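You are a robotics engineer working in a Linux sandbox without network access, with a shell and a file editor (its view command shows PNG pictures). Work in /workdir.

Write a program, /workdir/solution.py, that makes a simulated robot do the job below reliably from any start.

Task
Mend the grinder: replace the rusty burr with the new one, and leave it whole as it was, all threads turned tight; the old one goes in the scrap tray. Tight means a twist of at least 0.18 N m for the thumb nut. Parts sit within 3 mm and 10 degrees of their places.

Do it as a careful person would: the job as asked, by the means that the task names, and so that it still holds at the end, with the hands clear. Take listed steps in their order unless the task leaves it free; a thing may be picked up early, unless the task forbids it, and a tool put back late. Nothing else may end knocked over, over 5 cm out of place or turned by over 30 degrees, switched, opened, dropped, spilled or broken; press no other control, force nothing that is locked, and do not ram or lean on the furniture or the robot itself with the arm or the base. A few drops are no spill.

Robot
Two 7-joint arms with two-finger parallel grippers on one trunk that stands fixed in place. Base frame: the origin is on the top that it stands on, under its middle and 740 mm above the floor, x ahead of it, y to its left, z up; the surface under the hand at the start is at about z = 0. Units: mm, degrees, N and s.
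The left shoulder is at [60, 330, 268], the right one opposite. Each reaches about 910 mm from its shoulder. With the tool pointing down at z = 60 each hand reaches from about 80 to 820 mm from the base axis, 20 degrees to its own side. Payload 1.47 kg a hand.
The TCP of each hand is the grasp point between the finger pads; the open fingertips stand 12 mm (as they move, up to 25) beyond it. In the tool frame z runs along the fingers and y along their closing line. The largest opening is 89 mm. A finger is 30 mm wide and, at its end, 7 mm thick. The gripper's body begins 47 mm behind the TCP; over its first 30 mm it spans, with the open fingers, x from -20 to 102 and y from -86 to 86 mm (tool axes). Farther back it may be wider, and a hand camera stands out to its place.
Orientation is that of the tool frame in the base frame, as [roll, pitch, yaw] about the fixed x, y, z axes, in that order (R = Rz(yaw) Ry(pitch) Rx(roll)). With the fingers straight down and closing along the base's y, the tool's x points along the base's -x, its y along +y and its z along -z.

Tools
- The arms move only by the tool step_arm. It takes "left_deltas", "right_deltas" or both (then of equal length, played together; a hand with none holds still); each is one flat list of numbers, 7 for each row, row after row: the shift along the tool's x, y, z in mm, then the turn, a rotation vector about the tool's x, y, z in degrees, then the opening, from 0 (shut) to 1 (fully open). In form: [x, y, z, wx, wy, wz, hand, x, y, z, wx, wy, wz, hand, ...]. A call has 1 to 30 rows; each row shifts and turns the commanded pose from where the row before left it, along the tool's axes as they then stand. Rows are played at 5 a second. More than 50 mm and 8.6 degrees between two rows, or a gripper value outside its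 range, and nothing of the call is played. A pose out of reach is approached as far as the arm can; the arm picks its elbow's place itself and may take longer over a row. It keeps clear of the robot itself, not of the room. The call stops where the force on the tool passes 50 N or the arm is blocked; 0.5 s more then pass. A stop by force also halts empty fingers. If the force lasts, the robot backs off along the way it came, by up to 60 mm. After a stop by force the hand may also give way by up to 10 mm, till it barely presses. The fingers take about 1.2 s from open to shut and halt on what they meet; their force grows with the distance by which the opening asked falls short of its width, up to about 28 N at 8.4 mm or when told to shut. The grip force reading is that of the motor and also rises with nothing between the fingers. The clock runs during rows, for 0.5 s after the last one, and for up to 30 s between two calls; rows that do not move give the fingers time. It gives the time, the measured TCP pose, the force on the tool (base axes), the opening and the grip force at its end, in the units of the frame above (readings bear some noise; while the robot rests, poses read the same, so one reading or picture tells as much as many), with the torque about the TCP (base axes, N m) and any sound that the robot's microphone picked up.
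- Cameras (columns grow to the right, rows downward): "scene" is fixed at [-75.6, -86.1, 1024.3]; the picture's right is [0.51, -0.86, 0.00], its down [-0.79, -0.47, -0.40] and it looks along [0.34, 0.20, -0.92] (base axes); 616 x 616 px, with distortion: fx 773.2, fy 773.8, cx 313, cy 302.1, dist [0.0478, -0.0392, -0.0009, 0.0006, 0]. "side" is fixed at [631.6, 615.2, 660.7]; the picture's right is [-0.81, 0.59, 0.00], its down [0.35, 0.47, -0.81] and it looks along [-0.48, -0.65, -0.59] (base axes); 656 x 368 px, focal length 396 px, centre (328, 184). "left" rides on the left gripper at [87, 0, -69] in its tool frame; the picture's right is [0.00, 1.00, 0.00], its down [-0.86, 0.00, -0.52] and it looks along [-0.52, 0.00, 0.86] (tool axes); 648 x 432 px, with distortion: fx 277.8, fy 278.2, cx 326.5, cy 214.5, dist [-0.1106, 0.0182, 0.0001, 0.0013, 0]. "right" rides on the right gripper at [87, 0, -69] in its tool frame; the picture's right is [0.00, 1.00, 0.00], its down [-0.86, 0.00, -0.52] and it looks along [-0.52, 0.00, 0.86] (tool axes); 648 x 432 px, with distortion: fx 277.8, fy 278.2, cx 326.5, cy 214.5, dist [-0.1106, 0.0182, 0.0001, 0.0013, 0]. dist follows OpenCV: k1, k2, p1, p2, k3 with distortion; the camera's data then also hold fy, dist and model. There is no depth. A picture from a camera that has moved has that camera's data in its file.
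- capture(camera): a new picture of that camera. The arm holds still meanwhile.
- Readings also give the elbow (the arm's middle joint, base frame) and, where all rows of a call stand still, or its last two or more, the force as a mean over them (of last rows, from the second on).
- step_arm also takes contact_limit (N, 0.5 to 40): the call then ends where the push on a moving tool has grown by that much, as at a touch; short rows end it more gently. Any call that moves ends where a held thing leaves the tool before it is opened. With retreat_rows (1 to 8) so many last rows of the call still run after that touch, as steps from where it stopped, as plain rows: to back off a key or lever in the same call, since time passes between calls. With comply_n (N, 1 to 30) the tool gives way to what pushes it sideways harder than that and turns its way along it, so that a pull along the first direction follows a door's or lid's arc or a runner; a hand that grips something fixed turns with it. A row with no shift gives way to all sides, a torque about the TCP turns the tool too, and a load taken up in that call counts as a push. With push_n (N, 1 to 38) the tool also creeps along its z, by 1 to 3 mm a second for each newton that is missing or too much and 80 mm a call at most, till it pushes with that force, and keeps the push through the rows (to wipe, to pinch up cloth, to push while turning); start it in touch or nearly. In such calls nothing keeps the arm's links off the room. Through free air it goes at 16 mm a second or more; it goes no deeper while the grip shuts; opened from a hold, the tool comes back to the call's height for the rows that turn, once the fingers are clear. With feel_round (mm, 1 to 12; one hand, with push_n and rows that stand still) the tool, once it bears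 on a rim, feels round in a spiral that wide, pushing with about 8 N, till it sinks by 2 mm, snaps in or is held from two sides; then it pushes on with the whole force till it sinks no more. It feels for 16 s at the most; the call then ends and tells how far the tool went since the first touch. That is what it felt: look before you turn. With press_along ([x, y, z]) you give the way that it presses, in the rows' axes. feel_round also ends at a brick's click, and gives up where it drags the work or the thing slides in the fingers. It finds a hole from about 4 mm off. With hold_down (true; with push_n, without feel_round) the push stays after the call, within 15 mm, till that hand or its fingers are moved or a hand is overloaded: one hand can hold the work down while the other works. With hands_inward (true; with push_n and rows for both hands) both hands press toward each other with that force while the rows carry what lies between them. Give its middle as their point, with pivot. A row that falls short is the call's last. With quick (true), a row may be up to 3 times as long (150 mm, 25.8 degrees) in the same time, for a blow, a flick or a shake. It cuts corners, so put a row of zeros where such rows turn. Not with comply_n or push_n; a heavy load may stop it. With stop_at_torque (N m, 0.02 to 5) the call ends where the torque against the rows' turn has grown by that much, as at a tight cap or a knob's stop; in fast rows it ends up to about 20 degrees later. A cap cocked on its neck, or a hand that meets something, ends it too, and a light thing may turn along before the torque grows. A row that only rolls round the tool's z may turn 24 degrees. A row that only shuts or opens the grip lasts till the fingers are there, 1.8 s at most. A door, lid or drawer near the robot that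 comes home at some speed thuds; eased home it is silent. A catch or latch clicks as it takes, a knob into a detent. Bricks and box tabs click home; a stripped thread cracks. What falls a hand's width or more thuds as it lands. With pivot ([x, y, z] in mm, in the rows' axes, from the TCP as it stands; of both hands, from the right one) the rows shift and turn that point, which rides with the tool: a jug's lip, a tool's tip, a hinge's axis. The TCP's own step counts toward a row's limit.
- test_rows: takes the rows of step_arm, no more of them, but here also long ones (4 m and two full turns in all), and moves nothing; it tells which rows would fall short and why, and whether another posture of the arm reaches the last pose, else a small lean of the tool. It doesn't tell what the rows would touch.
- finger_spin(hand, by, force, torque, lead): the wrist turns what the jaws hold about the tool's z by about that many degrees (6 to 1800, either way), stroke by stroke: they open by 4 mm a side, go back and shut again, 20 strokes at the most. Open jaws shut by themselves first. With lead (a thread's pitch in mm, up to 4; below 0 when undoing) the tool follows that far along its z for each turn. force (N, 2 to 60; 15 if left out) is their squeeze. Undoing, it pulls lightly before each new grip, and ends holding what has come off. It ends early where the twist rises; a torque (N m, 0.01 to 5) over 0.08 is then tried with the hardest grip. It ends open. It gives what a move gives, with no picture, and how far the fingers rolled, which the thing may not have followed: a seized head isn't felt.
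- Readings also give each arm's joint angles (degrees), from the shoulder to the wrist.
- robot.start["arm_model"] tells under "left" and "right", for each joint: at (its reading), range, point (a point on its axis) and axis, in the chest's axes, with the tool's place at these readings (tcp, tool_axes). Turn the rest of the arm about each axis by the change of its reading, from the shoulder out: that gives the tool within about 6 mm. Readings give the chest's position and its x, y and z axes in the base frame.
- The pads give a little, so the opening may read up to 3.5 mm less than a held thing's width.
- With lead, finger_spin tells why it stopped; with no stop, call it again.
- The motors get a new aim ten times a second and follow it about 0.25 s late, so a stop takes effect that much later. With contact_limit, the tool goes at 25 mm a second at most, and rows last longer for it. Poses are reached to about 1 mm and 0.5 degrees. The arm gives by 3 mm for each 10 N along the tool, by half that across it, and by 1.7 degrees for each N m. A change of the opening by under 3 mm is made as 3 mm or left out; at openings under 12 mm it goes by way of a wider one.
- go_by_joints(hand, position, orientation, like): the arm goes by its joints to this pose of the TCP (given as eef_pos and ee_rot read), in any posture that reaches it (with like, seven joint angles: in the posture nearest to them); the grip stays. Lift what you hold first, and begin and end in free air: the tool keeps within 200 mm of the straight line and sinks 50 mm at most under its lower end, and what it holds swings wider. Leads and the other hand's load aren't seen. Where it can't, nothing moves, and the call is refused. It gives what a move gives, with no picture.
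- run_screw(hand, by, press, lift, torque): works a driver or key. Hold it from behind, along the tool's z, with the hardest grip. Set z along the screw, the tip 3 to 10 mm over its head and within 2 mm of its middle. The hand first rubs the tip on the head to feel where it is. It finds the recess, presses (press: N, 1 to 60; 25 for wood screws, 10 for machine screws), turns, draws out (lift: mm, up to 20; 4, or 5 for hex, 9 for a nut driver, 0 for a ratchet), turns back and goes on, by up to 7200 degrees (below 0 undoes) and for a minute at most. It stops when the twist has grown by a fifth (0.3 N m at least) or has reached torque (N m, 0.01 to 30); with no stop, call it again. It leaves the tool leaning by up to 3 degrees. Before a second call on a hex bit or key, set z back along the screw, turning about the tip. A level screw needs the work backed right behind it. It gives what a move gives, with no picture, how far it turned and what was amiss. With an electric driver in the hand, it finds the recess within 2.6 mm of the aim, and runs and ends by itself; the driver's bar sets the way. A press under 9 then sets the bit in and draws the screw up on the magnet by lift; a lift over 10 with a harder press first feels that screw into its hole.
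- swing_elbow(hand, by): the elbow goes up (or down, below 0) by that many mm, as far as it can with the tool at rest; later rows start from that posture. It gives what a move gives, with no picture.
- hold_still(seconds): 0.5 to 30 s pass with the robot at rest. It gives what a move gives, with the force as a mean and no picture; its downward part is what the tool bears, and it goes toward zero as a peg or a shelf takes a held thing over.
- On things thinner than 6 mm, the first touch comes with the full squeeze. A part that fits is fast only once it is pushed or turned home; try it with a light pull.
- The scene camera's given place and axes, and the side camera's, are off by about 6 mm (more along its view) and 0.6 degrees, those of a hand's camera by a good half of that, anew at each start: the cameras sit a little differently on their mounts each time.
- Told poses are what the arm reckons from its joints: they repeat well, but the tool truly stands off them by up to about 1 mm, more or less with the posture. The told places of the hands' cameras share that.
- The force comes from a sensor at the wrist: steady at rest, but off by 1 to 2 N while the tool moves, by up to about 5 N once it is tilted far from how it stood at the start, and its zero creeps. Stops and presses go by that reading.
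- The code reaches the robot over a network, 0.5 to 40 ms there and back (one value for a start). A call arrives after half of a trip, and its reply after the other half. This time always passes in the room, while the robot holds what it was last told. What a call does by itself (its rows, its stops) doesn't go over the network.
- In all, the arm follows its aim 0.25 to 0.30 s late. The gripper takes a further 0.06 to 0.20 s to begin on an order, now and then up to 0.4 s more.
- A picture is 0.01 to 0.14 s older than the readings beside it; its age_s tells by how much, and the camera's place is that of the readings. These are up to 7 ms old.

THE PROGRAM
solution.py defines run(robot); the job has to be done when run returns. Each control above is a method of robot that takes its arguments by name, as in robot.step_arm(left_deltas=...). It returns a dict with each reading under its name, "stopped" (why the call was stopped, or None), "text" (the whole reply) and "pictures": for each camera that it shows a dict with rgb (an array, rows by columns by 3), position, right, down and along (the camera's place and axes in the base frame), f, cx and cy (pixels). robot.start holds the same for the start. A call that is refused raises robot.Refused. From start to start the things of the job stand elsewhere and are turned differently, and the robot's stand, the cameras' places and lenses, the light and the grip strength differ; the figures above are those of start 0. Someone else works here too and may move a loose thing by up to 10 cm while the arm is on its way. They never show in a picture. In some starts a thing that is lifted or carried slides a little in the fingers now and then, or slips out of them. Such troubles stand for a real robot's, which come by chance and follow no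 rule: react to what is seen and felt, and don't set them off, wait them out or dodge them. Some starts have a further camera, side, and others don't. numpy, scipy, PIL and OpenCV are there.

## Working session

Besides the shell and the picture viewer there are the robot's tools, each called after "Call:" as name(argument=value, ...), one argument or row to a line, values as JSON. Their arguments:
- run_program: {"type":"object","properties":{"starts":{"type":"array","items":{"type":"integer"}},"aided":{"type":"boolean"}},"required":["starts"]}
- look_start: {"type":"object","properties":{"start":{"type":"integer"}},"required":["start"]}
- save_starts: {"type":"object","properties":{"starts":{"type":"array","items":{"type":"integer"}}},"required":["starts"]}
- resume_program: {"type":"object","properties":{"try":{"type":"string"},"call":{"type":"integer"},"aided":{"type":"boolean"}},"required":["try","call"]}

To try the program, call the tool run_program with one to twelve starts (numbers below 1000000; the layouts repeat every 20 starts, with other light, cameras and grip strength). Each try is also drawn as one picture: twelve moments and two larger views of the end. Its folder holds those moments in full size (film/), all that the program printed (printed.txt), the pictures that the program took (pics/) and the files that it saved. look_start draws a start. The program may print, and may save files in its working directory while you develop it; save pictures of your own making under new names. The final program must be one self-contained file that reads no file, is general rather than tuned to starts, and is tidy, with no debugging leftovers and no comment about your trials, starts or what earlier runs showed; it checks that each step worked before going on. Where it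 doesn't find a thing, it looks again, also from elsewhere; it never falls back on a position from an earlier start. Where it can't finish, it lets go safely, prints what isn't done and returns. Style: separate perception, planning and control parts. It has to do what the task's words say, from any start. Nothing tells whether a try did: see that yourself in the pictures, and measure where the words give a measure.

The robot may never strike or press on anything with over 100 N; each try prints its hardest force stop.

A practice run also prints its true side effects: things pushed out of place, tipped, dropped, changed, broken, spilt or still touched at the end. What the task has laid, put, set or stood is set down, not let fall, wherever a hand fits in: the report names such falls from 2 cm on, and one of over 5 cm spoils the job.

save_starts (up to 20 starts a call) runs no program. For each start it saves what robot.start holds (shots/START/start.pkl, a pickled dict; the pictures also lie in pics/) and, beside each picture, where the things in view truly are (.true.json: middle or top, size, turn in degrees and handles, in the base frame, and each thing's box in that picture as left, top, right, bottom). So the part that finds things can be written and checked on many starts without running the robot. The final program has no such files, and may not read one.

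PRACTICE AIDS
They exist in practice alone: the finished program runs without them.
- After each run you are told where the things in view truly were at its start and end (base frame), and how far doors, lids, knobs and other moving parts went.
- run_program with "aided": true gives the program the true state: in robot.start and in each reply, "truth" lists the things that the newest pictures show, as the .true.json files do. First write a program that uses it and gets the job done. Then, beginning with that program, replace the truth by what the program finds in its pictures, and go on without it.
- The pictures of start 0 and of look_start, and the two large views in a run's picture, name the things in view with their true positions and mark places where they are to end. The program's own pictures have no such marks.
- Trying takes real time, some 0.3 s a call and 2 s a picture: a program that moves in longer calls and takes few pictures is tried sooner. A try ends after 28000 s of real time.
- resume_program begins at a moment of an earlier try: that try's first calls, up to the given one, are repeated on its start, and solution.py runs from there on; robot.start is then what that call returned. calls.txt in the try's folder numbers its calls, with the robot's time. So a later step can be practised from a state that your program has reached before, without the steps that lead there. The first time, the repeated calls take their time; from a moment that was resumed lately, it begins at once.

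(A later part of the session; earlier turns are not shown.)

```bash
cd /workdir && cat dev/build.sh && bash dev/build.sh && wc -l solution.py && tail -40 solution.py && ls runs | tail -15
```

```text
cd /workdir; cat src/g1.py src/s1.py src/m1.py src/p1.py src/p2.py src/n1.py src/c1.py "$@" > solution.py; python -c "import solution" && wc -l solution.py
1955 solution.py
1955 solution.py
    def check_tray(self):
        """Makes sure that the rusty burr is still in the tray."""
        for picture in self.look_at(self.world.poses[TRAY][:3, 3], 170):
            self.world.follow_moves(picture, but=None)
            for part in (TRAY, OLD_BURR):
                pose = self.world.confirm(part, picture)
                if pose is None:
                    self.forget(part)
                else:
                    self.world.poses[part] = pose
        self.bring(OLD_BURR, 'tray')

    def steps(self):
        return ([(f'take the {part.name} off', part, 'aside') for part in COVER[::-1]]
                + [('put the rusty burr in the scrap tray', OLD_BURR, 'tray')]
                + [(f'fit the {part.name}', part, 'seat') for part in (NEW_BURR, *COVER)])

    def run(self):
        steps = self.steps()
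        try:
            self.get_ready()
            while steps:
                self.bring(*steps[0][1:])
                steps.pop(0)
            self.check_tray()
            print('Done: the new burr is in, the thumb nut is tight and the rusty burr is in the scrap tray.')
        except (Stuck, Mishap, self.robot.Refused) as trouble:
            print(f'Stopped: {trouble}. Not done: {"; ".join(step[0] for step in steps)}.')
        self.withdraw()

    def withdraw(self):
        try:
            self.free_hand()
            self.arm.rise_to(330)
        except (Mishap, self.robot.Refused) as trouble:
            print(f'The hand could not be drawn clear: {trouble}.')


def run(robot):
    Job(robot).run()
045_start132
046_start132
047_start132
048_start213
048_start214
048_start215
048_start216
048_start217
048_start218
048_start219
048_start220
048_start221
048_start223
048_start242
048_start262
```

```bash
cd /workdir && sed -n 1,480p solution.py
```

```text
"""Mends a hand coffee grinder: swaps the rusty burr for the new one and closes it up again.

The file has five parts: geometry, what is known of the things, perception, planning and control.
Lengths are in mm, angles in degrees, and poses are 4 x 4 matrices in the base frame.
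"""
import math
import re
from contextlib import suppress
from dataclasses import dataclass, replace
from enum import Enum
from functools import cached_property, lru_cache
from itertools import chain, islice, product
from operator import itemgetter

import cv2
import numpy as np
from numpy.linalg import inv, norm
from scipy import ndimage
from scipy.spatial.transform import Rotation

SCORE = itemgetter(0)  # ratings and costs come first in their tuples

# ---------------------------------------------------------------------------- geometry

AHEAD, LEFT, UP = np.eye(3)


def wrap(angle, period=360.0):
    return (angle + period / 2) % period - period / 2


def heading(angle):
    return np.array([math.cos(math.radians(angle)), math.sin(math.radians(angle)), 0.0])


def bearing(vector):
    return math.degrees(math.atan2(vector[1], vector[0]))


def unit(vectors):
    return vectors / np.maximum(norm(vectors, axis=-1, keepdims=True), 1e-9)


def turn(axis, angle):
    return Rotation.from_rotvec(np.asarray(axis, float) * angle, degrees=True).as_matrix()


def frame(at=(0, 0, 0), axes=np.eye(3)):
    pose = np.eye(4)
    pose[:3, :3], pose[:3, 3] = axes, at
    return pose


def apply(pose, points):
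    return points @ pose[:3, :3].T + pose[:3, 3]


def apply_each(poses, points):
    return points @ poses[:, :3, :3].transpose(0, 2, 1) + poses[:, None, :3, 3]


def shifted(pose, by):
    return frame(by) @ pose


def nudge(step):
    """The motion of a shift and a rotation vector, given as six numbers."""
    return frame(step[:3], turn(step[3:], 1.0))


def tilt_of(pose):
    return math.degrees(math.acos(np.clip(pose[2, 2], -1, 1)))


def gap(a, b):
    """The level distance between two poses."""
    return norm(a[:2, 3] - b[:2, 3])


def alike(a, b, distance, angle):
    """Whether two poses differ by no more than that."""
    cosine = (np.trace(a[:3, :3].T @ b[:3, :3]) - 1) / 2
    return norm(a[:3, 3] - b[:3, 3]) <= distance and cosine >= math.cos(math.radians(angle))


def grid(*ranges):
    return np.stack(np.meshgrid(*ranges, indexing='ij'), -1).astype(float)


def disc(radius, step):
    """Level offsets on a square lattice, out to the radius."""
    offsets = grid(*[step * np.arange(-int(radius / step), int(radius / step) + 1)] * 2, [0]).reshape(-1, 3)
    return offsets[norm(offsets, axis=1) <= radius]


class Shape:
    """A rigid thing made of turned solids and boxes, as voxels, surface points and edges.

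    lathes: (colour, centre, profile); the profile's (radius, height) points go round it anticlockwise.
    boxes: (colour, lowest corner, highest corner).
    hollow: the corners of a box that is cut out, and whose edges do not show.
    """

    def __init__(self, lathes=(), boxes=(), hollow=((0, 0, 0), (0, 0, 0))):
        self.lathes = [(c, np.array(at, float), np.array(p, float)) for c, at, p in lathes]
        self.boxes = [(c, np.array(lo, float), np.array(hi, float)) for c, lo, hi in boxes]
        spans = [(lo, hi) for _, lo, hi in self.boxes]
        for _, at, profile in self.lathes:
            r, z = profile[:, 0].max(), profile[:, 1]
            spans.append((at + [-r, -r, z.min()], at + [r, r, z.max()]))
        low, high = np.min(spans, (0, 1)), np.max(spans, (0, 1))
        self.middle, self.size = (low + high) / 2, norm(high - low)
        self.spacing = self.size / 45
        self._fill(np.floor(low) - 2, np.ceil(high) + 2, hollow)
        self._trace()

    def with_part(self, part, height):
        rise = height * UP
        return Shape(self.lathes + [(c, at + rise, p) for c, at, p in part.lathes],
                     self.boxes + [(c, lo + rise, hi + rise) for c, lo, hi in part.boxes])

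    def _fill(self, low, high, hollow):
        x, y, z = np.ix_(*[np.arange(a, b) + 0.5 for a, b in zip(low, high)])
        labels = np.zeros((x.size, y.size, z.size), np.uint8)
        for colour, at, profile in self.lathes:
            section = np.zeros((4 * z.size, 4 * (x.size + y.size)), np.uint8)
            cv2.fillPoly(section, [np.int32(4 * (profile + [0, at[2] - low[2]]))], 1)
            labels[section[np.int32(4 * (z - low[2])), np.int32(4 * np.hypot(x - at[0], y - at[1]))] > 0] = colour
        for colour, lo, hi in [*self.boxes, (0, *hollow)]:
            labels[(x > lo[0]) & (x < hi[0]) & (y > lo[1]) & (y < hi[1]) & (z > lo[2]) & (z < hi[2])] = colour
        self.corner, self.core = low, ndimage.binary_erosion(labels > 0)
        cells = np.random.default_rng(0).permutation(np.argwhere((labels > 0) & ~self.core))
        self.skin, self.colours = np.float32(cells + low + 0.5), labels[tuple(cells.T)]
        density = ndimage.gaussian_filter(np.float32(labels > 0), 1.0)
        self.normals = unit(np.stack([density[tuple((cells[:1500] - step).T)] - density[tuple((cells[:1500] + step).T)]
                                      for step in np.eye(3, dtype=int)], 1))

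    def _trace(self):
        """Rows of a point on a sharp edge, the edge's direction and the normals of its two faces."""
        rows = []
        for _, at, profile in self.lathes:
            sides = unit(np.diff(profile, axis=0))
            for (r, z), before, after in zip(profile[1:], sides, sides[1:]):
                for angle in np.linspace(0, 360, int(6.3 * r / self.spacing), endpoint=False):
                    out = heading(angle)
                    rows.append([at + r * out + z * UP, heading(angle + 90),
                                 before[1] * out - before[0] * UP, after[1] * out - after[0] * UP])
        for _, lo, hi in self.boxes:
            for k in range(3):
                along, a, b = np.roll(np.eye(3), -k, axis=0)
                count = int((hi - lo)[k] / self.spacing)
                for p, q in ((a, b), (a, -b), (-a, b), (-a, -b)):
                    for s in (np.arange(count) + 0.5) / max(count, 1) * 2 - 1:
                        rows.append([(lo + hi) / 2 + (hi - lo) / 2 * (p + q + s * along), along, p, q])
        self.edges = np.array(rows)

    def _limbs(self, eye):
        """Where lines of sight graze the turned solids."""
        points, tangents = [], []
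        for _, at, profile in self.lathes:
            off = eye - at
            for (r0, z0), (r1, z1) in zip(profile, profile[1:]):
                cosine = (r0 + (r1 - r0) * (off[2] - z0) / (z1 - z0)) / (norm(off[:2]) + 1e-6) if z1 > z0 else 2
                count = round(math.hypot(r1 - r0, z1 - z0) / self.spacing)
                for sign in (1, -1) if abs(cosine) < 1 else ():
                    out = heading(bearing(off) + sign * math.degrees(math.acos(cosine)))
                    side = (r1 - r0) * out + (z1 - z0) * UP
                    points += [at + r0 * out + z0 * UP + side * (k + 0.5) / count for k in range(count)]
                    tangents += [unit(side)] * count
        return np.reshape(points, (-1, 3)), np.reshape(tangents, (-1, 3))

    def hides(self, points, eye):
        """Whether the shape lies between each point and the eye, all in its own frame."""
        steps = np.arange(1.5, self.size, 1.5)[:, None, None]
        cells = np.int32(points - self.corner + steps * unit(eye - points))
        return self.core.flat[np.ravel_multi_index(cells.T, self.core.shape, mode='clip')].any(1)

    def outline(self, eye):
        """Points, directions and weights of the edges seen from the eye; silhouettes weigh most."""
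        facing = (np.einsum('nkd,nd->nk', self.edges[:, 2:], eye - self.edges[:, 0]) > 0).sum(1)
        limbs, along = self._limbs(eye)
        points = np.vstack([self.edges[facing > 0, 0], limbs])
        tangents = np.vstack([self.edges[facing > 0, 1], along])
        weights = np.r_[np.where(facing[facing > 0] == 1, 1.0, 0.4), np.ones(len(limbs))]
        seen = ~self.hides(points, eye)
        return points[seen], tangents[seen], weights[seen]

    def face(self, eye):
        """Surface points that are seen from the eye, with their colours."""
        front = np.flatnonzero((self.normals * unit(eye - self.skin[:len(self.normals)])).sum(1) > 0.45)[:200]
        seen = front[~self.hides(self.skin[front], eye)]
        return self.skin[seen], self.colours[seen]

    @lru_cache(maxsize=None)
    def template(self, direction):
        """A sparse outline and face, as seen from a whole-numbered direction."""
        eye = self.middle + 400 * unit(np.array(direction, float))
        outline, (points, colours) = self.outline(eye), self.face(eye)
        some = np.random.default_rng(0).permutation(len(outline[0]))[:60]
        few = np.concatenate([np.flatnonzero(colours == c)[:14] for c in set(colours)])
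        return [a[some] for a in outline], (points[few], colours[few])


# ---------------------------------------------------------------------------- the things

# Mean and spread of log red/green, log green/blue and log green, relative to the table's wood.
COLOURS = np.array([
    [(0.02, 0.01, -0.25), (0.055, 0.06, 0.38)],
    [(0.26, 0.80, -0.50), (0.09, 0.24, 0.50)],
    [(0.42, 0.36, -0.40), (0.12, 0.22, 0.45)],
    [(-0.03, -0.15, -1.25), (0.09, 0.11, 0.35)],
    [(0.40, 0.33, -1.00), (0.09, 0.18, 0.35)],
    [(0.35, 0.38, -0.90), (0.08, 0.15, 0.45)],
    [(0.41, 0.05, -1.40), (0.08, 0.10, 0.40)],
    [(-0.02, -0.06, -0.30), (0.08, 0.12, 0.35)],
    [(0.10, -0.10, -2.00), (0.25, 0.40, 0.55)],
    [(-0.30, -0.67, -0.95), (0.12, 0.14, 0.40)],
    [(-0.14, -0.21, 0.30), (0.04, 0.06, 0.20)],
    [(0.01, 0.46, 0.33), (0.06, 0.10, 0.20)]], np.float32)
TABLE, BRASS, COPPER, IRON, WALNUT, BEECH, RUST, STEEL, HOLE, BLUE, PAPER, GLINT = range(len(COLOURS))


@dataclass(eq=False)
class Part:
    """A thing's shape, and how it lies and can be grasped. Its frame is at the middle of its foot."""

    name: str
    shape: Shape
    period: int = 0  # the turn after which it looks the same when upright; 0 if it is round
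    rests: tuple = ()  # roll and pitch of the ways it can lie, besides standing upright
    seat: float = 0  # the height of its foot in the grinder
    grip: float = 0  # the height of the TCP above its foot in the working grasp
    width: float = 0  # between the fingers in that grasp
    necks: tuple = ()  # middle and width of round places that can be grasped from any side
    ends: tuple = ()  # middle, width and slant of places that can be grasped from above and below
    topple: float = 0  # let go at up to this tilt, it settles upright


def round_hole(radius, height):
    return HOLE, (0, 0, height), [(0, -0.6), (radius, -0.6), (radius, 0.6), (0, 0.6)]


def square_hole(height):
    return HOLE, (-4, -4, height - 0.6), (4, 4, height + 0.6)


def burr(name, colour):
    profile = [(0, 0), (16.5, 0), (9.9, 22.4), (8.75, 22.4), (8.75, 56), (0, 56)]
    shape = Shape([(colour, (0, 0, 0), profile)], [square_hole(0.3), square_hole(56)])
    return Part(name, shape, 90, rests=((0, 98),), seat=66, grip=68, width=17.3,
                necks=(((0, 0, 45), 17.5), ((0, 0, 33), 17.5)), ends=(((0, 0, 28), 56, 0),), topple=12)


OLD_BURR, NEW_BURR = burr('rusty burr', RUST), burr('new burr', STEEL)
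NUT = Part('thumb nut', Shape(
    [(BRASS, (0, 0, 0), [(0, 0), (13.5, 0), (13.5, 13), (8.1, 13), (7, 17.3), (0, 20)]), round_hole(3, 0.3)]),
    rests=((0, 90), (0, 153)), seat=164, grip=27, width=27, necks=(((0, 0, 7), 27),),
    ends=(((0, 0, 10), 20, 0),), topple=24)
CRANK = Part('crank', Shape(
    [(IRON, (0, 0, 0), [(0, 0), (11, 0), (11, 14), (0, 14)]),
     (BEECH, (79, 0, 0), [(0, 3), (5.5, 3), (11.5, 21), (12.3, 33), (5.5, 40), (0, 40)])],
    [(IRON, (5, -6.5, 0), (86.5, 6.5, 3)), square_hole(14)]), 360,
    rests=((85, 0), (-85, 0), (152, -14), (-152, -14)), seat=150, grip=27, width=22,
    necks=(((79, 0, 28), 24.6), ((0, 0, 7), 22)), ends=(((0, 0, 7), 14, 0),), topple=12)
LID = Part('lid', Shape(
    [(COPPER, (0, 0, 0), [(0, 16.5), (12.5, 16.5), (34, 12), (42, 6.5), (42, 0), (44.5, 0), (44.5, 6.3), (50.2, 6.3),
                          (50.2, 7.7), (35.4, 16.6), (12.2, 20.3), (12.2, 36), (0, 36)]),
     (BRASS, (0, 0, 0), [(0, 34), (12.2, 34), (12.2, 36), (0, 36)]), round_hole(5.8, 17), round_hole(5.8, 36)]),
    rests=((0, 143), (0, 180)), seat=114, grip=46, width=25, necks=(((0, 0, 29), 25),),
    ends=(((44, 0, 5.2), 10.8, 31),), topple=12)
TRAY = Part('scrap tray', Shape(
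    boxes=[(BLUE, (-68, -53, 0), (68, 53, 26.6))], hollow=((-65, -50, 4), (65, 50, 28))), 180)
TRAY.shape.edges = TRAY.shape.edges[(abs(TRAY.shape.edges[:, 0, :2]) < (60, 45)).any(1)]  # its corners are rounded
LEAFLET = Part('leaflet', Shape(boxes=[(PAPER, (-210, 0, 0), (210, 305, 3))]), 360, rests=((60, 0),))
BODY = Part('grinder', Shape(
    [(COPPER, (0, 0, 0), [(21, 84), (27, 84), (46, 104), (49.7, 120), (46.3, 120), (44, 104), (21, 89), (21, 84)]),
     (BRASS, (0, -68, 30), [(0, -7), (7, -3), (7, 3), (0, 7)]),
     (STEEL, (0, 0, 0), [(0, 84), (3.5, 84), (3.5, 174), (0, 174)])],
    [(WALNUT, (-60.5, -60.5, 0), (60.5, 60.5, 6.5)), (WALNUT, (-52, -52, 6.5), (52, 52, 76)),
     (WALNUT, (-58.7, -58.7, 76), (58.7, 58.7, 83.6)),
     (IRON, (60, -11.5, 0), (82.7, 11.5, 3)), (IRON, (-82.7, -11.5, 0), (-60, 11.5, 3))]), 360)
MAST = Part('foot of the mast', Shape([(IRON, (0, 0, 0), [(0, 0), (48, 0), (48, 90), (0, 90)])],
                                      [(IRON, (-95, -30, 90), (74, 30, 106))]), 360)
FIXTURES = (BODY, LEAFLET, MAST)
COVER = (LID, CRANK, NUT)
SPINDLE_TIP = 174
TRAY_FLOOR, TRAY_INSIDE = 4, (65, 50)
LOOSE_HEIGHT = 60  # of the tallest loose thing, wherever it may have been moved to
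PITCH = 1.0  # of the nut's thread
FINGERTIP = 24.5  # beyond the TCP
FULL_OPENING = 88.7
OPENING = 44  # for travelling and looking


@lru_cache(maxsize=None)
def grinder_with(parts):
    shape = BODY.shape
    for part in parts:
        shape = shape.with_part(part.shape, part.seat)
    return Part('grinder', shape, 360)


def finger_boxes(opening):
    """Opposite corners of boxes round both fingers and their links, in the tool frame."""
    half = opening / 2
    boxes = [((-10, half, 12), (10, half + 8, FINGERTIP)), ((-15, half, -8), (15, half + 12, 12)),
             ((-15, half, -25), (15, half + 20, -8)), ((-15, half, -47), (15, half + 32, -25))]
    return [np.multiply(box, (1, side, 1)) for box in boxes for side in (1, -1)]


def box_points(low, high, step):
    """Points on the faces of a box, at most a step apart."""
    points = grid(*[np.linspace(a, b, 2 + int(abs(b - a) / step)) for a, b in zip(low, high)]).reshape(-1, 3)
    return points[((points == low) | (points == high)).any(1)]


@lru_cache(maxsize=None)
def hand_points(opening):
    """Points all over the fingers, the gripper's body, its camera and the wrist, in the tool frame."""
    side = opening / 2 + 42
    body = [((-20, -side, -77), (20, side, -47)), ((20, -25, -100), (102, 25, -47)), ((-45, -65, -150), (45, 65, -77))]
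    groups = (finger_boxes(opening), 9), (body, 16), ([((-75, -75, -300), (75, 75, -170))], 30)
    return np.vstack([box_points(*box, step) for boxes, step in groups for box in boxes])


@lru_cache(maxsize=None)
def swept_points(opening, width):
    """The hand's points, closer ones on its fingers, and those that the pads pass as they shut to that width."""
    passed = [box for stop in range(width, opening - 8, 16) for box in finger_boxes(stop)[:4]]
    return np.vstack([hand_points(opening), *(box_points(*box, 5) for box in finger_boxes(opening) + passed)])


# ---------------------------------------------------------------------------- perception

def sample(image, pixels):
    return cv2.remap(image, np.float32(pixels), None, cv2.INTER_LINEAR)


def swell(image, radius):
    size = 2 * max(1, round(radius)) + 1
    return cv2.dilate(image, cv2.getStructuringElement(cv2.MORPH_ELLIPSE, (size, size)))


def commonest(hues, guess, widths):
    """Moves a guessed colour to the middle of those that are like it."""
    for width in widths:
        near = hues[(abs(hues - guess) < width * np.array([0.1, 0.14, 0.5])).all(1)]
        guess = np.median(near, 0) if len(near) > 200 else guess
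    return guess


class Mount:
    """How a camera truly sits, relative to the place that is told for it, and in what colour it shows the table."""

    def __init__(self, slack):
        self.pose, self.slack, self.table = np.eye(4), slack, None


class Picture:
    """A camera's shot with its geometry; for a hand camera, also with the pixels that the fingers cover."""

    def __init__(self, shot, mount, tool=None, opening=0):
        self.rgb, self.mount = shot['rgb'], mount
        self.told = frame(shot['position'], np.column_stack([shot['right'], shot['down'], shot['along']]))
        self.focal = np.float32([shot['f'], shot.get('fy', shot['f'])])
        self.centre, self.lens = np.float32([shot['cx'], shot['cy']]), shot.get('dist', [0] * 5)
        self.tone = cv2.GaussianBlur(np.log(np.float32(self.rgb) + 15), (0, 0), 0.7)
        self.fingers = np.zeros(self.rgb.shape[:2], np.uint8)
        for lo, hi in finger_boxes(opening) if tool is not None else ():
            corners = self.project(apply(tool, np.array(list(product(*zip(lo, hi))))))
            cv2.fillConvexPoly(self.fingers, cv2.convexHull(np.int32(corners)), 1)
        self.fingers = swell(self.fingers, 8)

    @property
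    def eye(self):
        return (self.told @ self.mount.pose)[:3, 3]

    def scale(self, point):
        """Pixels to a mm at that point."""
        return self.focal[0] / norm(point - self.eye)

    def project(self, points, mount=None):
        to_camera = inv(self.told @ (self.mount.pose if mount is None else mount))
        seen = apply(to_camera.astype(points.dtype), points)
        depth = np.maximum(seen[..., 2], 1)
        x, y = seen[..., 0] / depth, seen[..., 1] / depth
        k1, k2, p1, p2, k3 = map(float, self.lens)
        r = np.minimum(x * x + y * y, 9)
        stretch = 1 + r * (k1 + r * (k2 + r * k3)) + 2 * (p1 * y + p2 * x)
        return np.stack([x * stretch + p2 * r, y * stretch + p1 * r], -1) * self.focal + self.centre

    def read(self, layers, pixels, layer=0):
        """The layers' values at the pixels; outside the picture they read as on its border."""
        rows, columns = self.fingers.shape
        u, v = np.clip(pixels[..., 0] + 0.5, 0, columns - 1), np.clip(pixels[..., 1] + 0.5, 0, rows - 1)
        return layers.ravel()[(np.int32(layer) * rows + np.int32(v)) * columns + np.int32(u)]

    def covered(self, things, depth):
        """The pixels taken up by these things (pairs of part and pose), as far as they are nearer than depth."""
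        mask = np.zeros_like(self.fingers)
        for part, pose in things:
            points = apply(pose, part.shape.skin)
            dots = np.int32(self.project(points[norm(points - self.eye, axis=1) < depth]) + 0.5)
            dots = dots[((dots >= 0) & (dots < mask.shape[::-1])).all(1)]
            own = np.zeros_like(mask)
            own[dots[:, 1], dots[:, 0]] = 1
            mask |= swell(own, 1 + 1.5 * self.scale(apply(pose, part.shape.middle)))
        return mask

    def hidden(self, things=(), depth=np.inf):
        mask = self.covered(things, depth) | self.fingers
        mask[:3] = mask[-3:] = mask[:, :3] = mask[:, -3:] = 1
        return mask > 0

    @cached_property
    def likeness(self):
        """For each known colour, how much each pixel looks like it, in percent."""
        red, green, blue = cv2.split(np.log(np.float32(cv2.GaussianBlur(self.rgb, (0, 0), 0.8)) + 8))
        hues = np.dstack([red - green, green - blue, green])
        if self.mount.table is None:
            pixels = self.project(grid(np.arange(70, 380, 6), np.arange(-400, 400, 6), [0]).reshape(-1, 3))
            columns, rows = np.int32(pixels[~self.read(self.hidden(), pixels)]).T
            wood = hues[rows, columns] if len(rows) > 200 else hues.reshape(-1, 3)
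            self.mount.table = commonest(wood, np.median(wood, 0), (1.6, 1.0, 0.7))
        hues -= commonest(hues[::3, ::3].reshape(-1, 3), self.mount.table, (0.7, 0.7))
        distances = ((((hues - mean) / spread) ** 2).sum(2) / 7 for mean, spread in COLOURS)
        likeness = np.stack([np.uint8(100.5 / (1 + d * d * d)) for d in distances])
        likeness[BRASS] = np.maximum(likeness[BRASS], likeness[GLINT])
        return likeness

    @cached_property
    def contours(self):
        """For eight directions across an edge, how clearly each pixel lies on such an edge, in percent."""
        down, right = np.gradient(self.tone, axis=(0, 1))
        slopes = [norm(float(x) * right + float(y) * down, axis=2) for x, y, _ in map(heading, np.arange(8) * 22.5)]
        excesses = (np.maximum(slopes[k] - 1.5 * slopes[k - 4], 0) ** 2 for k in range(8))
        return np.stack([np.uint8(100.5 * e / (e + 0.04 ** 2)) for e in excesses])

    def across(self, points, tangents):
        """The pixels of edge points, and the directions across the edges there."""
        pixels = self.project(points)
        along = unit(self.project(points + tangents / 4) - pixels)
        return pixels, np.c_[-along[:, 1], along[:, 0]]


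class Evidence:
    """Rates poses of a shape by the edges and colours of one picture, with a tolerance in pixels."""

    UNSEEN = np.uint8(25)

    def __init__(self, picture, hidden, tolerance):
        self.picture = picture
        self.contours = np.where(hidden, self.UNSEEN, [swell(c * ~hidden, tolerance) for c in picture.contours])
        self.likeness = np.where(hidden, self.UNSEEN, picture.likeness)

    def rate(self, outline, face, pose, shifts=np.zeros((1, 3))):
        """A figure from 0 to 1 for each shift of the pose."""
        (points, tangents, weights), (skin, colours), picture = outline, face, self.picture
        _, across = picture.across(apply(pose, points), tangents @ pose[:3, :3].T)
        direction = np.round(np.degrees(np.arctan2(across[:, 1], across[:, 0])) / 22.5) % 8
        pixels = picture.project(np.float32(apply(pose, np.vstack([points, skin]))) + np.float32(shifts[:, None]))
        edges = picture.read(self.contours, pixels[:, :len(points)], direction) @ weights / weights.sum() / 100
        likeness = picture.read(self.likeness, pixels[:, len(points):], colours)
        kinds, counts = np.unique(colours, return_counts=True)
        shares = np.sqrt(counts) / np.sqrt(counts).sum()
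        matches = [(0.05 + likeness[:, colours == c].mean(1) / 100) ** share for c, share in zip(kinds, shares)]
        return edges * np.prod(matches, 0) / 1.05

    def judge(self, shape, pose):
        eye = apply(inv(pose), self.picture.eye)
        return float(self.rate(shape.outline(eye), shape.face(eye), pose)[0])


def match_edges(picture, hidden, shape, pose, reach):
    """For the shape's outline: points, the nearest edge pixels within reach, directions across, weights."""
    points, tangents, weights = shape.outline(apply(inv(pose), picture.eye))
    pixels, across = picture.across(apply(pose, points), tangents @ pose[:3, :3].T)
    steps = np.arange(-2.5 * reach - 1.5, 2.5 * reach + 1.6, 0.5)
    profile = sample(picture.tone, pixels[:, None] + steps[:, None] * across[:, None])
    slope = norm(profile[:, 2:] - profile[:, :-2], axis=2)
```

```bash
cd /workdir && sed -n 481,960p solution.py
```

```text
    before, here, after, steps = slope[:, :-2], slope[:, 1:-1], slope[:, 2:], steps[2:-2]
    merit = ((here >= after) & (here > before)) * np.sqrt(here) * np.exp(-steps ** 2 / (2 * reach ** 2))
    best = np.arange(len(points)), merit.argmax(1)
    bend = np.minimum(before[best] - 2 * here[best] + after[best], -1e-6)
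    found = pixels + (steps[best[1]] + np.clip((before[best] - after[best]) / (4 * bend), -1, 1))[:, None] * across
    clarity = (merit[best] > 0) * here[best] ** 2 / (here[best] ** 2 + 0.1 ** 2)
    return points, found, across, weights * clarity * ~picture.read(hidden, found) * ~picture.read(hidden, pixels)


def fit(shape, pose, views, slack, start=4.0, mount=None):
    """Moves the pose till the shape's outline lies on the edges of the views (pairs of picture and hidden pixels).

    slack is how far it may be off along and about the base axes, start how far (mm) edges are sought at first.
    With a mount, that is corrected too.
    """
    prior = np.r_[slack, mount.slack if mount else []] ** -2.0
    moved = np.zeros(len(prior))
    for share in (1, 0.75, 0.5, 0.35, 0.25, 0.15, 0.1):
        middle = frame(apply(pose, shape.middle))
        reaches = [max(1.0, share * start * picture.scale(middle[:3, 3])) for picture, _ in views]
        matches = [match_edges(*view, shape, pose, reach) for view, reach in zip(views, reaches)]

        def misses(step):
            trial = middle @ nudge(step[:6]) @ inv(middle) @ pose
            seat = mount.pose @ nudge(step[6:]) if mount else None
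            return np.concatenate([((picture.project(apply(trial, points), seat) - found) * across).sum(1) / reach
                                   for (picture, _), (points, found, across, _), reach in zip(views, matches, reaches)])

        step = np.zeros(len(prior))
        miss = misses(step)
        slopes = np.array([(misses(0.01 * e) - miss) / 0.01 for e in np.eye(len(prior))]).T
        for _ in range(4):
            weights = np.concatenate([m[3] for m in matches]) / (1 + 4 * (miss + slopes @ step) ** 2) / 2
            step = -np.linalg.solve(slopes.T @ (weights[:, None] * slopes) + np.diag(prior),
                                    slopes.T @ (weights * miss) + prior * moved)
        moved += step
        pose = middle @ nudge(step[:6]) @ inv(middle) @ pose
        if mount:
            mount.pose = mount.pose @ nudge(step[6:])
    return pose


def resting_poses(part, rests=((0, 0),)):
    """Poses of the part on the table with its middle over the origin: each roll and pitch at all yaws."""
    shape, poses = part.shape, []
    for roll, pitch in rests:
        axes = turn(LEFT, pitch) @ turn(AHEAD, roll)
        rest = frame(-axes @ shape.middle, axes)
        rest[2, 3] -= apply(rest, shape.skin)[:, 2].min() - 0.5
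        period = part.period if pitch % 180 == 0 == roll else 360
        step = min(20, max(7.5 if len(rests) < 8 else 12, 900 / shape.size))
        poses += [frame(axes=turn(UP, yaw)) @ rest for yaw in np.arange(0, period or 1, step)]
    return poses


def search(part, picture, hidden, places, poses, ground=None):
    """The likeliest poses of the part with its middle over one of the places, as (rating, pose), best first.

    ground, if given, tells the heights under points, and the part is made to rest on it.
    """
    shape, found = part.shape, []
    height = apply(poses[0], shape.middle)
    scale = picture.scale(places.mean(0) + height) if len(places) else 1
    main_colours = [c for c in set(shape.colours) if (shape.colours == c).mean() > 0.1]
    rarest = min(main_colours, key=lambda c: (picture.likeness[c] > 50).sum())
    near = swell(np.uint8((picture.likeness[rarest] > 50) & ~hidden), 0.3 * shape.size * scale)
    places = places[picture.read(near, picture.project(places + height)) > 0]
    evidence = Evidence(picture, hidden, (1.5 + shape.size / 100) * scale)
    tiles = np.round((places - places[:1]) / (0.3 * picture.eye[2]))
    for tile in np.unique(tiles, axis=0):
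        spots = places[(tiles == tile).all(1)]
        centre = spots.mean(0)
        for pose in (shifted(p, centre) for p in poses):
            direction = np.round(4 * unit(apply(inv(pose), picture.eye) - shape.middle))
            shifts = spots - centre
            if ground:
                points = apply(pose, shape.skin[:150])
                shifts[:, 2] = (ground(points + shifts[:, None]) - points[:, 2]).max(1)
            ratings = evidence.rate(*shape.template(tuple(direction)), pose, shifts)
            found.append((ratings.max(), shifted(pose, shifts[ratings.argmax()])))
    distinct = []
    for _, pose in sorted(found, key=SCORE, reverse=True):
        if len(distinct) < 6 and not any(same_pose(part, pose, other, 12, 25) for other in distinct):
            distinct.append(pose)
    views = [(picture, hidden)]
    fitted = [fit(shape, pose, views, FREE_SLACK if ground else rest_slack(part, pose)) for pose in distinct]
    evidence = Evidence(picture, hidden, 1)
    return sorted(((evidence.judge(shape, pose), pose) for pose in fitted), key=SCORE, reverse=True)


def same_pose(part, a, b, distance, angle):
    apart = norm(apply(a, part.shape.middle) - apply(b, part.shape.middle))
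    axes = (0, 2) if part.period == 360 else (2,)
    return apart < distance and all(a[:3, k] @ b[:3, k] > math.cos(math.radians(angle)) for k in axes)


FREE_SLACK = 6, 6, 6, 10, 10, 15


def rest_slack(part, pose):
    if tilt_of(pose) < 1:
        return 8, 8, 0.05, 0.01, 0.01, 15 if part.period else 0.01
    return 8, 8, 1, 4, 4, 15


def settled(part, pose, floor):
    """Where a part that is let go in this pose comes to rest on a floor of that height."""
    if tilt_of(pose) < 35:
        pose = frame(pose[:3, 3], turn(swing(pose[:3, 2], UP), 1.0) @ pose[:3, :3])
    return shifted(pose, UP * (floor + 0.5 - apply(pose, part.shape.skin)[:, 2].min()))


def square_up(pose, picture, height):
    """Centres and turns an upright burr's pose on the dark square bore in its top."""
    spots = disc(7.25, 0.25) + height * UP
    for _ in range(4):
        light = np.exp(sample(picture.tone, picture.project(apply(pose, spots))[None])[0].mean(1))
        low, high = np.percentile(light, (15, 80))
        dark = np.clip(2 * (high - light) / (high - low + 1e-6) - 0.5, 0, 1) + 1e-9
        plane = spots[:, 0] + 1j * spots[:, 1]
        centre = dark @ plane / dark.sum()
        yaw = np.angle(-dark @ (plane - centre) ** 4, deg=True) / 4
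        pose = pose @ frame((centre.real, centre.imag, 0), turn(UP, yaw))
    return pose


def find_leaflet(views):
    """The pose of the leaning leaflet that has paper within its rim and bare table round its foot; or None."""
    half, length, _ = LEAFLET.shape.boxes[0][2]
    lines = 14, 0.2 * length, 0.4 * length, 0.75 * length
    spots = grid(np.linspace(14 - half, half - 14, 8), lines, [0]).reshape(-1, 3)
    below = spots[spots[:, 1] == 14] * (1, -1, 1)
    beside = grid([-half - 14, half + 14], np.linspace(14, length / 2, 6), [0]).reshape(-1, 3)
    points, signs = np.vstack([spots, below, beside]), np.r_[np.ones(len(spots)), -np.ones(len(below) + len(beside))]
    papers = [(picture, cv2.blur(np.float32(picture.likeness[PAPER]) - picture.likeness[TABLE], (5, 5)) * ~hidden)
              for picture, hidden in views]
    places, best = grid(np.arange(200, 700, 14), np.arange(-500, 500, 14), [0]).reshape(-1, 3), (0, None)
    for yaw in range(-150, -29, 4):
        pose = frame(axes=turn(UP, yaw) @ turn(AHEAD, LEAFLET.rests[0][0]))
        placed = np.float32(apply(pose, points) + places[:, None])
        ratings = sum(picture.read(paper, picture.project(placed)) @ signs for picture, paper in papers)
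        best = max(best, (ratings.max() / len(points), shifted(pose, places[ratings.argmax()])), key=SCORE)
    return fit(LEAFLET.shape, best[1], views, (10, 10, 0.05, 0.5, 0.5, 3), 10) if best[0] > 120 else None


class World:
    """Where the things are believed to be, and where else something stands on the table."""

    CORNER, CELL, LAYER = np.array([-100, -700, 0]), 10, 20

    def __init__(self, posts):
        """posts: where the robot's own columns stand."""
        self.poses, self.posts = {MAST: np.eye(4)}, np.array(posts)[:, :2]
        self.cells = self.CORNER + grid(range(90), range(145), range(16)) * (self.CELL, self.CELL, self.LAYER)
        self.solid = np.ones(self.cells.shape[:3], bool)

    def things(self, but=None):
        return [(part, pose) for part, pose in self.poses.items() if part is not but]

    def seat(self, part):
        return shifted(self.poses[BODY], part.seat * UP)

    def in_hopper(self, pose):
        return gap(pose, self.poses[BODY]) < 50 and pose[2, 3] < SPINDLE_TIP + 5

    def on_spindle(self, pose):
        return self.in_hopper(pose) and gap(pose, self.poses[BODY]) < 8 and tilt_of(pose) < 15

    def over_grinder(self, part, pose):
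        middle = apply(inv(self.poses[BODY]) @ pose, part.shape.middle)
        return middle[2] > 70 and norm(middle[:2]) < 100

    def in_tray(self, part, pose):
        if TRAY not in self.poses:
            return False
        within = inv(self.poses[TRAY]) @ pose
        inside = (abs(apply(within, part.shape.middle)[:2]) < np.subtract(TRAY_INSIDE, 4)).all()
        return inside and apply(within, part.shape.skin)[:, 2].min() < TRAY_FLOOR + 8

    def grinder(self):
        """The grinder as one thing, with whatever covers its hopper."""
        return grinder_with(tuple(p for p in COVER if p in self.poses and self.on_spindle(self.poses[p])))

    def place_grinder(self, pose):
        motion = pose @ inv(self.poses[BODY])
        riding = [part for part, at in self.things() if self.on_spindle(at)]
        self.poses.update({part: motion @ self.poses[part] for part in riding})

    def carve(self, picture):
        """Marks as free the space through which the picture sees bare table from steeply above."""
        bare = cv2.medianBlur(np.uint8(picture.likeness[TABLE] > 50), 7) & ~picture.hidden()
        patches, _ = ndimage.label(bare)
        bare = (patches > 0) & (np.bincount(patches.ravel()) > 12000)[patches]
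        rays = picture.eye - self.cells
        steep = norm(rays[..., :2], axis=-1) < rays[..., 2]
        self.solid &= ~(steep & picture.read(bare, picture.project(self.cells)))
        for part, pose in self.things(but=MAST):
            self.locate(part, pose)

    def locate(self, part, pose):
        """Notes the part's pose, and that it accounts for what stands on the table there."""
        self.poses[part] = pose
        under = np.zeros(self.solid.shape[:2], np.uint8)
        under[self.index(apply(pose, part.shape.skin), self.CELL, under.shape)] = 1
        self.solid[swell(under, 2) > 0] = False

    @classmethod
    def index(cls, points, cell, size):
        return tuple(np.clip(np.int32((points[..., k] - cls.CORNER[k]) / cell + 0.5), 0, size[k] - 1) for k in (0, 1))

    def clutter(self):
        """The heights of unknown things; specks do not count."""
        return ndimage.grey_opening(np.float32(self.LAYER * np.cumprod(self.solid, axis=2).sum(2)), 3)

    def heights(self, cell, but=None, clutter=True):
        """A map of the heights of all things but one, with cells of that size."""
        zoom = self.CELL / cell
        heights = cv2.resize(self.clutter() * clutter, None, fx=zoom, fy=zoom, interpolation=cv2.INTER_NEAREST)
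        for part, pose in self.things(but):
            points = apply(pose, part.shape.skin)
            np.maximum.at(heights, self.index(points, cell, heights.shape), np.float32(points[:, 2]))
        return heights

    def places(self, centre, radius, step, breadth=50):
        """Places on the table, or in the tray, round the centre, but not in clutter of more than that breadth."""
        places = np.multiply(centre, (1, 1, 0)) + disc(radius, step)
        deep = ndimage.minimum_filter(self.clutter(), int(breadth / self.CELL) | 1, mode='nearest') > 0
        beside_posts = norm(places[:, None, :2] - self.posts, axis=2).min(1) > 68
        return places[beside_posts & (places[:, 0] > 0) & ~deep[self.index(places, self.CELL, deep.shape)]]

    def hidden(self, part, picture, pose=None):
        """The pixels in which other things would hide the part, anywhere on the table or at this pose."""
        others = [(thing, at) for thing, at in self.things(part) if thing is not TRAY]
        if pose is None:
            return picture.hidden(others)
        if self.over_grinder(part, pose):
            return picture.hidden()
        return picture.hidden(others, norm(apply(pose, part.shape.middle) - picture.eye))

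    def sightings(self, part, picture, centre, radius, upright_only=False):
        """Rated poses of the part on the table round the centre, best first."""
        places = self.places(centre, radius, 2.5 + part.shape.size / 60, part.shape.size + 20)
        if TRAY in self.poses and part is not TRAY:
            places[:, 2] = TRAY_FLOOR * (abs(apply(inv(self.poses[TRAY]), places)[:, :2]) < TRAY_INSIDE).all(1)
        rests = ((0, 0),) + (() if upright_only else part.rests)
        return search(part, picture, self.hidden(part, picture), places, resting_poses(part, rests))

    def propped_sightings(self, part, picture, centre, radius):
        """Rated poses of the part at any tilt, on top of whatever is round the centre."""
        heights = self.heights(2.5, but=part, clutter=False)
        rolls, pitches = (range(0, 360, 30), (-40, -15, 15, 40)) if part is CRANK else ([0], range(0, 166, 15))
        places = disc(radius, 2.5 + part.shape.size / 60) + centre - UP * part.shape.middle[2]
        return search(part, picture, picture.hidden(), places, resting_poses(part, list(product(rolls, pitches))),
                      lambda points: heights[self.index(points, 2.5, heights.shape)])

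    def sighting_on_spindle(self, part, picture):
        """The best rated pose of the part anywhere along the spindle."""
        hidden, best = picture.hidden(), (0, self.seat(part))
        evidence = Evidence(picture, hidden, 1)
        for rise, yaw in product(np.arange(0, SPINDLE_TIP + 2 - part.seat, 6), range(0, part.period or 1, 90)):
            pose = self.seat(part) @ frame(rise * UP, turn(UP, yaw))
            pose = fit(part.shape, pose, [(picture, hidden)], (1, 1, 2, 2, 2, 8 if part.period else 0.01))
            best = max(best, (evidence.judge(part.shape, pose) - rise / 2000, pose), key=SCORE)
        return best

    def reconcile(self, part, pictures, guesses, free=True):
        """The rating and pose that suit all the pictures best, starting from each guess; if free, at any tilt too."""
        views = [(picture, self.hidden(part, picture, guesses[0])) for picture in pictures]
        evidence = [Evidence(*view, 1) for view in views]
        fits = [(0, fit(part.shape, pose, views, rest_slack(part, pose))) for pose in guesses]
        fits += [(0.02, fit(part.shape, pose, views, FREE_SLACK)) for pose in guesses if free]
        rated = [(np.mean([e.judge(part.shape, pose) for e in evidence]) - doubt, pose) for doubt, pose in fits]
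        return max(rated, key=SCORE)

    def confirm(self, part, picture):
        """The part's exact pose if the picture shows it close to where it is believed to be, else None."""
        believed = self.poses[part]
        hidden = self.hidden(part, picture, believed)
        pose = fit(part.shape, believed, [(picture, hidden)], rest_slack(part, believed), start=8)
        if part.period == 90 and tilt_of(pose) < 10:
            pose = square_up(pose, picture, 2 * part.shape.middle[2])
        return pose if Evidence(picture, hidden, 1).judge(part.shape, pose) > 0.36 else None

    def in_view(self, part, picture, pose):
        pixels = picture.project(apply(pose, part.shape.skin[:200]))
        return picture.read(self.hidden(part, picture, pose), pixels).mean() < 0.5

    def agreed(self, part, pictures):
        """The rating and pose of the upright part on which the pictures of the table agree best."""
        centre, best = self.poses[BODY][:3, 3], (0, None)
        found = [s for picture in pictures for s in self.sightings(part, picture, centre, 520, upright_only=True)[:3]]
        for _, pose in sorted(found, key=SCORE, reverse=True)[:8]:
            views = [(p, self.hidden(part, p, pose)) for p in pictures if self.in_view(part, p, pose)]
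            if len(views) > 1:
                pose = fit(part.shape, pose, views, rest_slack(part, pose))
                rating = np.mean([Evidence(*view, 2).judge(part.shape, pose) for view in views])
                best = max(best, (rating, pose), key=SCORE)
        return best

    def loose(self, but):
        return [(part, pose) for part, pose in self.things(but)
                if part not in FIXTURES and not self.over_grinder(part, pose)]

    def review(self, pictures, but):
        """Corrects the poses of the loose things that several of the pictures show."""
        for part, pose in self.loose(but):
            showing = [picture for picture in pictures if self.in_view(part, picture, pose)]
            if len(showing) > 1:
                rating, better = self.reconcile(part, showing, [pose], free=False)
                if rating > 0.4:
                    self.poses[part] = better

    def follow_moves(self, picture, but):
        """Notes the new places of loose things that the picture shows to have moved. Tells whether there are any."""
        moved = False
        for part, pose in self.loose(but):
            if self.in_view(part, picture, pose) and self.confirm(part, picture) is None:
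                for rating, seen in self.sightings(part, picture, pose[:3, 3], 130, tilt_of(pose) < 10)[:1]:
                    if rating > (0.38 if part is TRAY else 0.55) and gap(seen, pose) > 12:
                        self.poses[part], moved = seen, True
        return moved

    def block(self, point):
        """Notes that something stands on the table there."""
        self.solid[norm((self.cells - point)[..., 0, :2], axis=-1) < 40, :4] = True


# ---------------------------------------------------------------------------- planning

DOWN = np.diag([-1.0, 1.0, -1.0])
REACH = (180, 700)  # from the shoulder
MAX_TWIST, MAX_LEAN = 160, 60
STANDOFF = 45  # how far before a grasp the hand stops to look


class Verdict(Enum):
    FREE = 'the arm can follow the path'
    OTHER_WAY = 'it cannot, but may get to its end by another'
    BARRED = 'it cannot be at its end'


def pointing_down(at, yaw):
    return frame(at, turn(UP, yaw) @ DOWN)


def swing(start, end):
    """The rotation vector that takes one direction to another by the shortest way."""
    return unit(np.cross(start, end)) * math.degrees(math.acos(np.clip(start @ end, -1, 1)))


def yaw_of(tool):
    return bearing(turn(swing(tool[:3, 2], -UP), 1.0) @ -tool[:3, 0])


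def lean_of(tool):
    return 180 - tilt_of(tool)


def backed(tool, distance=STANDOFF):
    return tool @ frame(-distance * UP)


def between(start, end, shift=45.0, angle=8.0):
    """Poses along the straight way after start, in steps no longer than these."""
    motion = end[:3, 3] - start[:3, 3]
    rotation = Rotation.from_matrix(start[:3, :3].T @ end[:3, :3]).as_rotvec(degrees=True)
    count = math.ceil(max(norm(motion) / shift, norm(rotation) / angle, 1))
    return [frame(start[:3, 3] + motion * k / count, start[:3, :3] @ turn(rotation, k / count))
            for k in range(1, count + 1)]


class Terrain:
    """The heights of everything on the table but one part, widened by a margin."""

    CELL = 2.5

    def __init__(self, world, margin, but=None, least=0):
        heights = np.maximum(world.heights(self.CELL, but), least)
        self.heights = swell(heights, margin / self.CELL) if margin else heights

    def rise(self, poses, points):
        """How far each pose has to be raised for its points to be clear; below 0 if they are so."""
        placed = apply_each(np.float32(poses), np.float32(points))
        return (self.heights[World.index(placed, self.CELL, self.heights.shape)] - placed[..., 2]).max(1)


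class Stance:
    """Tool poses as one arm sees them: radius and bearing from its shoulder, twist of the wrist, and lean."""

    def __init__(self, shoulder):
        self.shoulder = np.array([shoulder[0], shoulder[1], 0.0])
        self.side = 1 if shoulder[1] > 0 else -1

    def strain(self, tool):
        """How far the wrist is from the twist round which it has the most room: its camera away from the other arm."""
        return abs(self.twist(tool) - 60 * self.side)

    def aloft(self, radius, inward, twist=0):
        """A pose high over the table, at an angle inward from straight ahead of the shoulder."""
        return self.twisted(self.shoulder + radius * heading(-self.side * inward) + 400 * UP, twist)

    def crowding(self, tool):
        """By how much the hand, its wrist or its camera come too near the other arm's column or the mast."""
        points, radii = apply(tool, np.array([(0, 0, -60), (0, 0, -240), (95, 0, -70)])), np.array([60, 60, 25])
        posts = (self.shoulder * (1, -1, 1), 100), (0 * UP, 50)
        return max(0, *((radii + radius - norm((points - post)[:, :2], axis=1)).max() for post, radius in posts))

    def radius(self, point):
        return norm((point - self.shoulder)[..., :2], axis=-1)

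    def twist(self, tool):
        return wrap(yaw_of(tool) - bearing(tool[:3, 3] - self.shoulder) - 180)

    def twisted(self, at, twist):
        return pointing_down(at, twist + bearing(at - self.shoulder) + 180)

    def within(self, tool):
        return REACH[0] <= self.radius(backed(tool, 125)[:3, 3]) <= REACH[1] and abs(self.twist(tool)) <= MAX_TWIST

    def encode(self, tool):
        at = tool[:3, 3]
        return np.array([self.radius(at), bearing(at - self.shoulder), self.twist(tool), *swing(-UP, tool[:3, 2])[:2]])

    def decode(self, code):
        tool = self.twisted(self.shoulder + code[0] * heading(code[1]), code[2])
        return frame(tool[:3, 3], turn([*code[3:], 0], 1.0) @ tool[:3, :3])

    def tracks(self, start, goal):
        """Level ways from start to goal that turn the tool on the way, first, last, or in mid reach."""
        a, b = self.encode(start), self.encode(goal)
        middle = [440, 0.4 * (a[1] + b[1])]
        for stops in ([], [[*a[:2], *b[2:]]], [[*b[:2], *a[2:]]], [[*middle, a[2], 0, 0], [*middle, b[2], 0, 0]]):
            codes, track = np.array([a, *stops, b]), [self.decode(a)]
            for p, q in zip(codes, codes[1:]):
                turning = norm([(q - p)[1:3].sum(), *(q - p)[3:]])
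                count = 1 + int(max(gap(self.decode(p), self.decode(q)) / 36, turning / 7.8))
                track += [self.decode(p + (q - p) * k / count) for k in range(1, count + 1)]
            yield track

    def routes(self, start, goal, points, terrain, low):
        """Ways over the terrain: as low as is safe, or else level with the higher end."""
        ends = start[2, 3], goal[2, 3]
        for track in self.tracks(start, goal):
            need = ndimage.maximum_filter1d(terrain.rise(track, points), 3) + (12 if low else 25)
            need = np.maximum(need, min(ends) if low else max(ends))
            need[[0, -1]] = np.maximum(need[[0, -1]], ends)
            heights = np.minimum(np.maximum.accumulate(need), np.maximum.accumulate(need[::-1])[::-1])
            if gap(start, goal) < 8 and len(track) < 3:
                stops = [start, goal]
            else:
                stops = [start] + [shifted(pose, z * UP) for pose, z in zip(track, heights)] + [goal]
            legs = [(a, b) for a, b in zip(stops, stops[1:]) if abs(a - b).max() > 1e-3]
            yield [pose for a, b in legs for pose in between(a, b, angle=8.4)]


@dataclass
class Grasp:
    """A way to hold a part."""

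    hold: np.ndarray  # the tool in the part's frame
    width: float
    slack: float = 17  # by how much the fingers open wider than that
    attitude: np.ndarray = None  # only of a rough grasp, in which the part may turn: its upward direction when taken

    @property
    def rough(self):
        return self.attitude is not None

    @property
    def opening(self):
        return round(self.width + self.slack)

    def load(self, part):
        """Points all over the hand and the part in it, in the tool frame."""
        return np.vstack([hand_points(self.opening), apply(inv(self.hold), part.shape.skin[:300])])


def working_grasps(part):
    step = {0: 45, 90: 90, 360: 180}[part.period]
    return [Grasp(pointing_down(part.grip * UP, yaw), part.width) for yaw in range(0, 360, step)]
```

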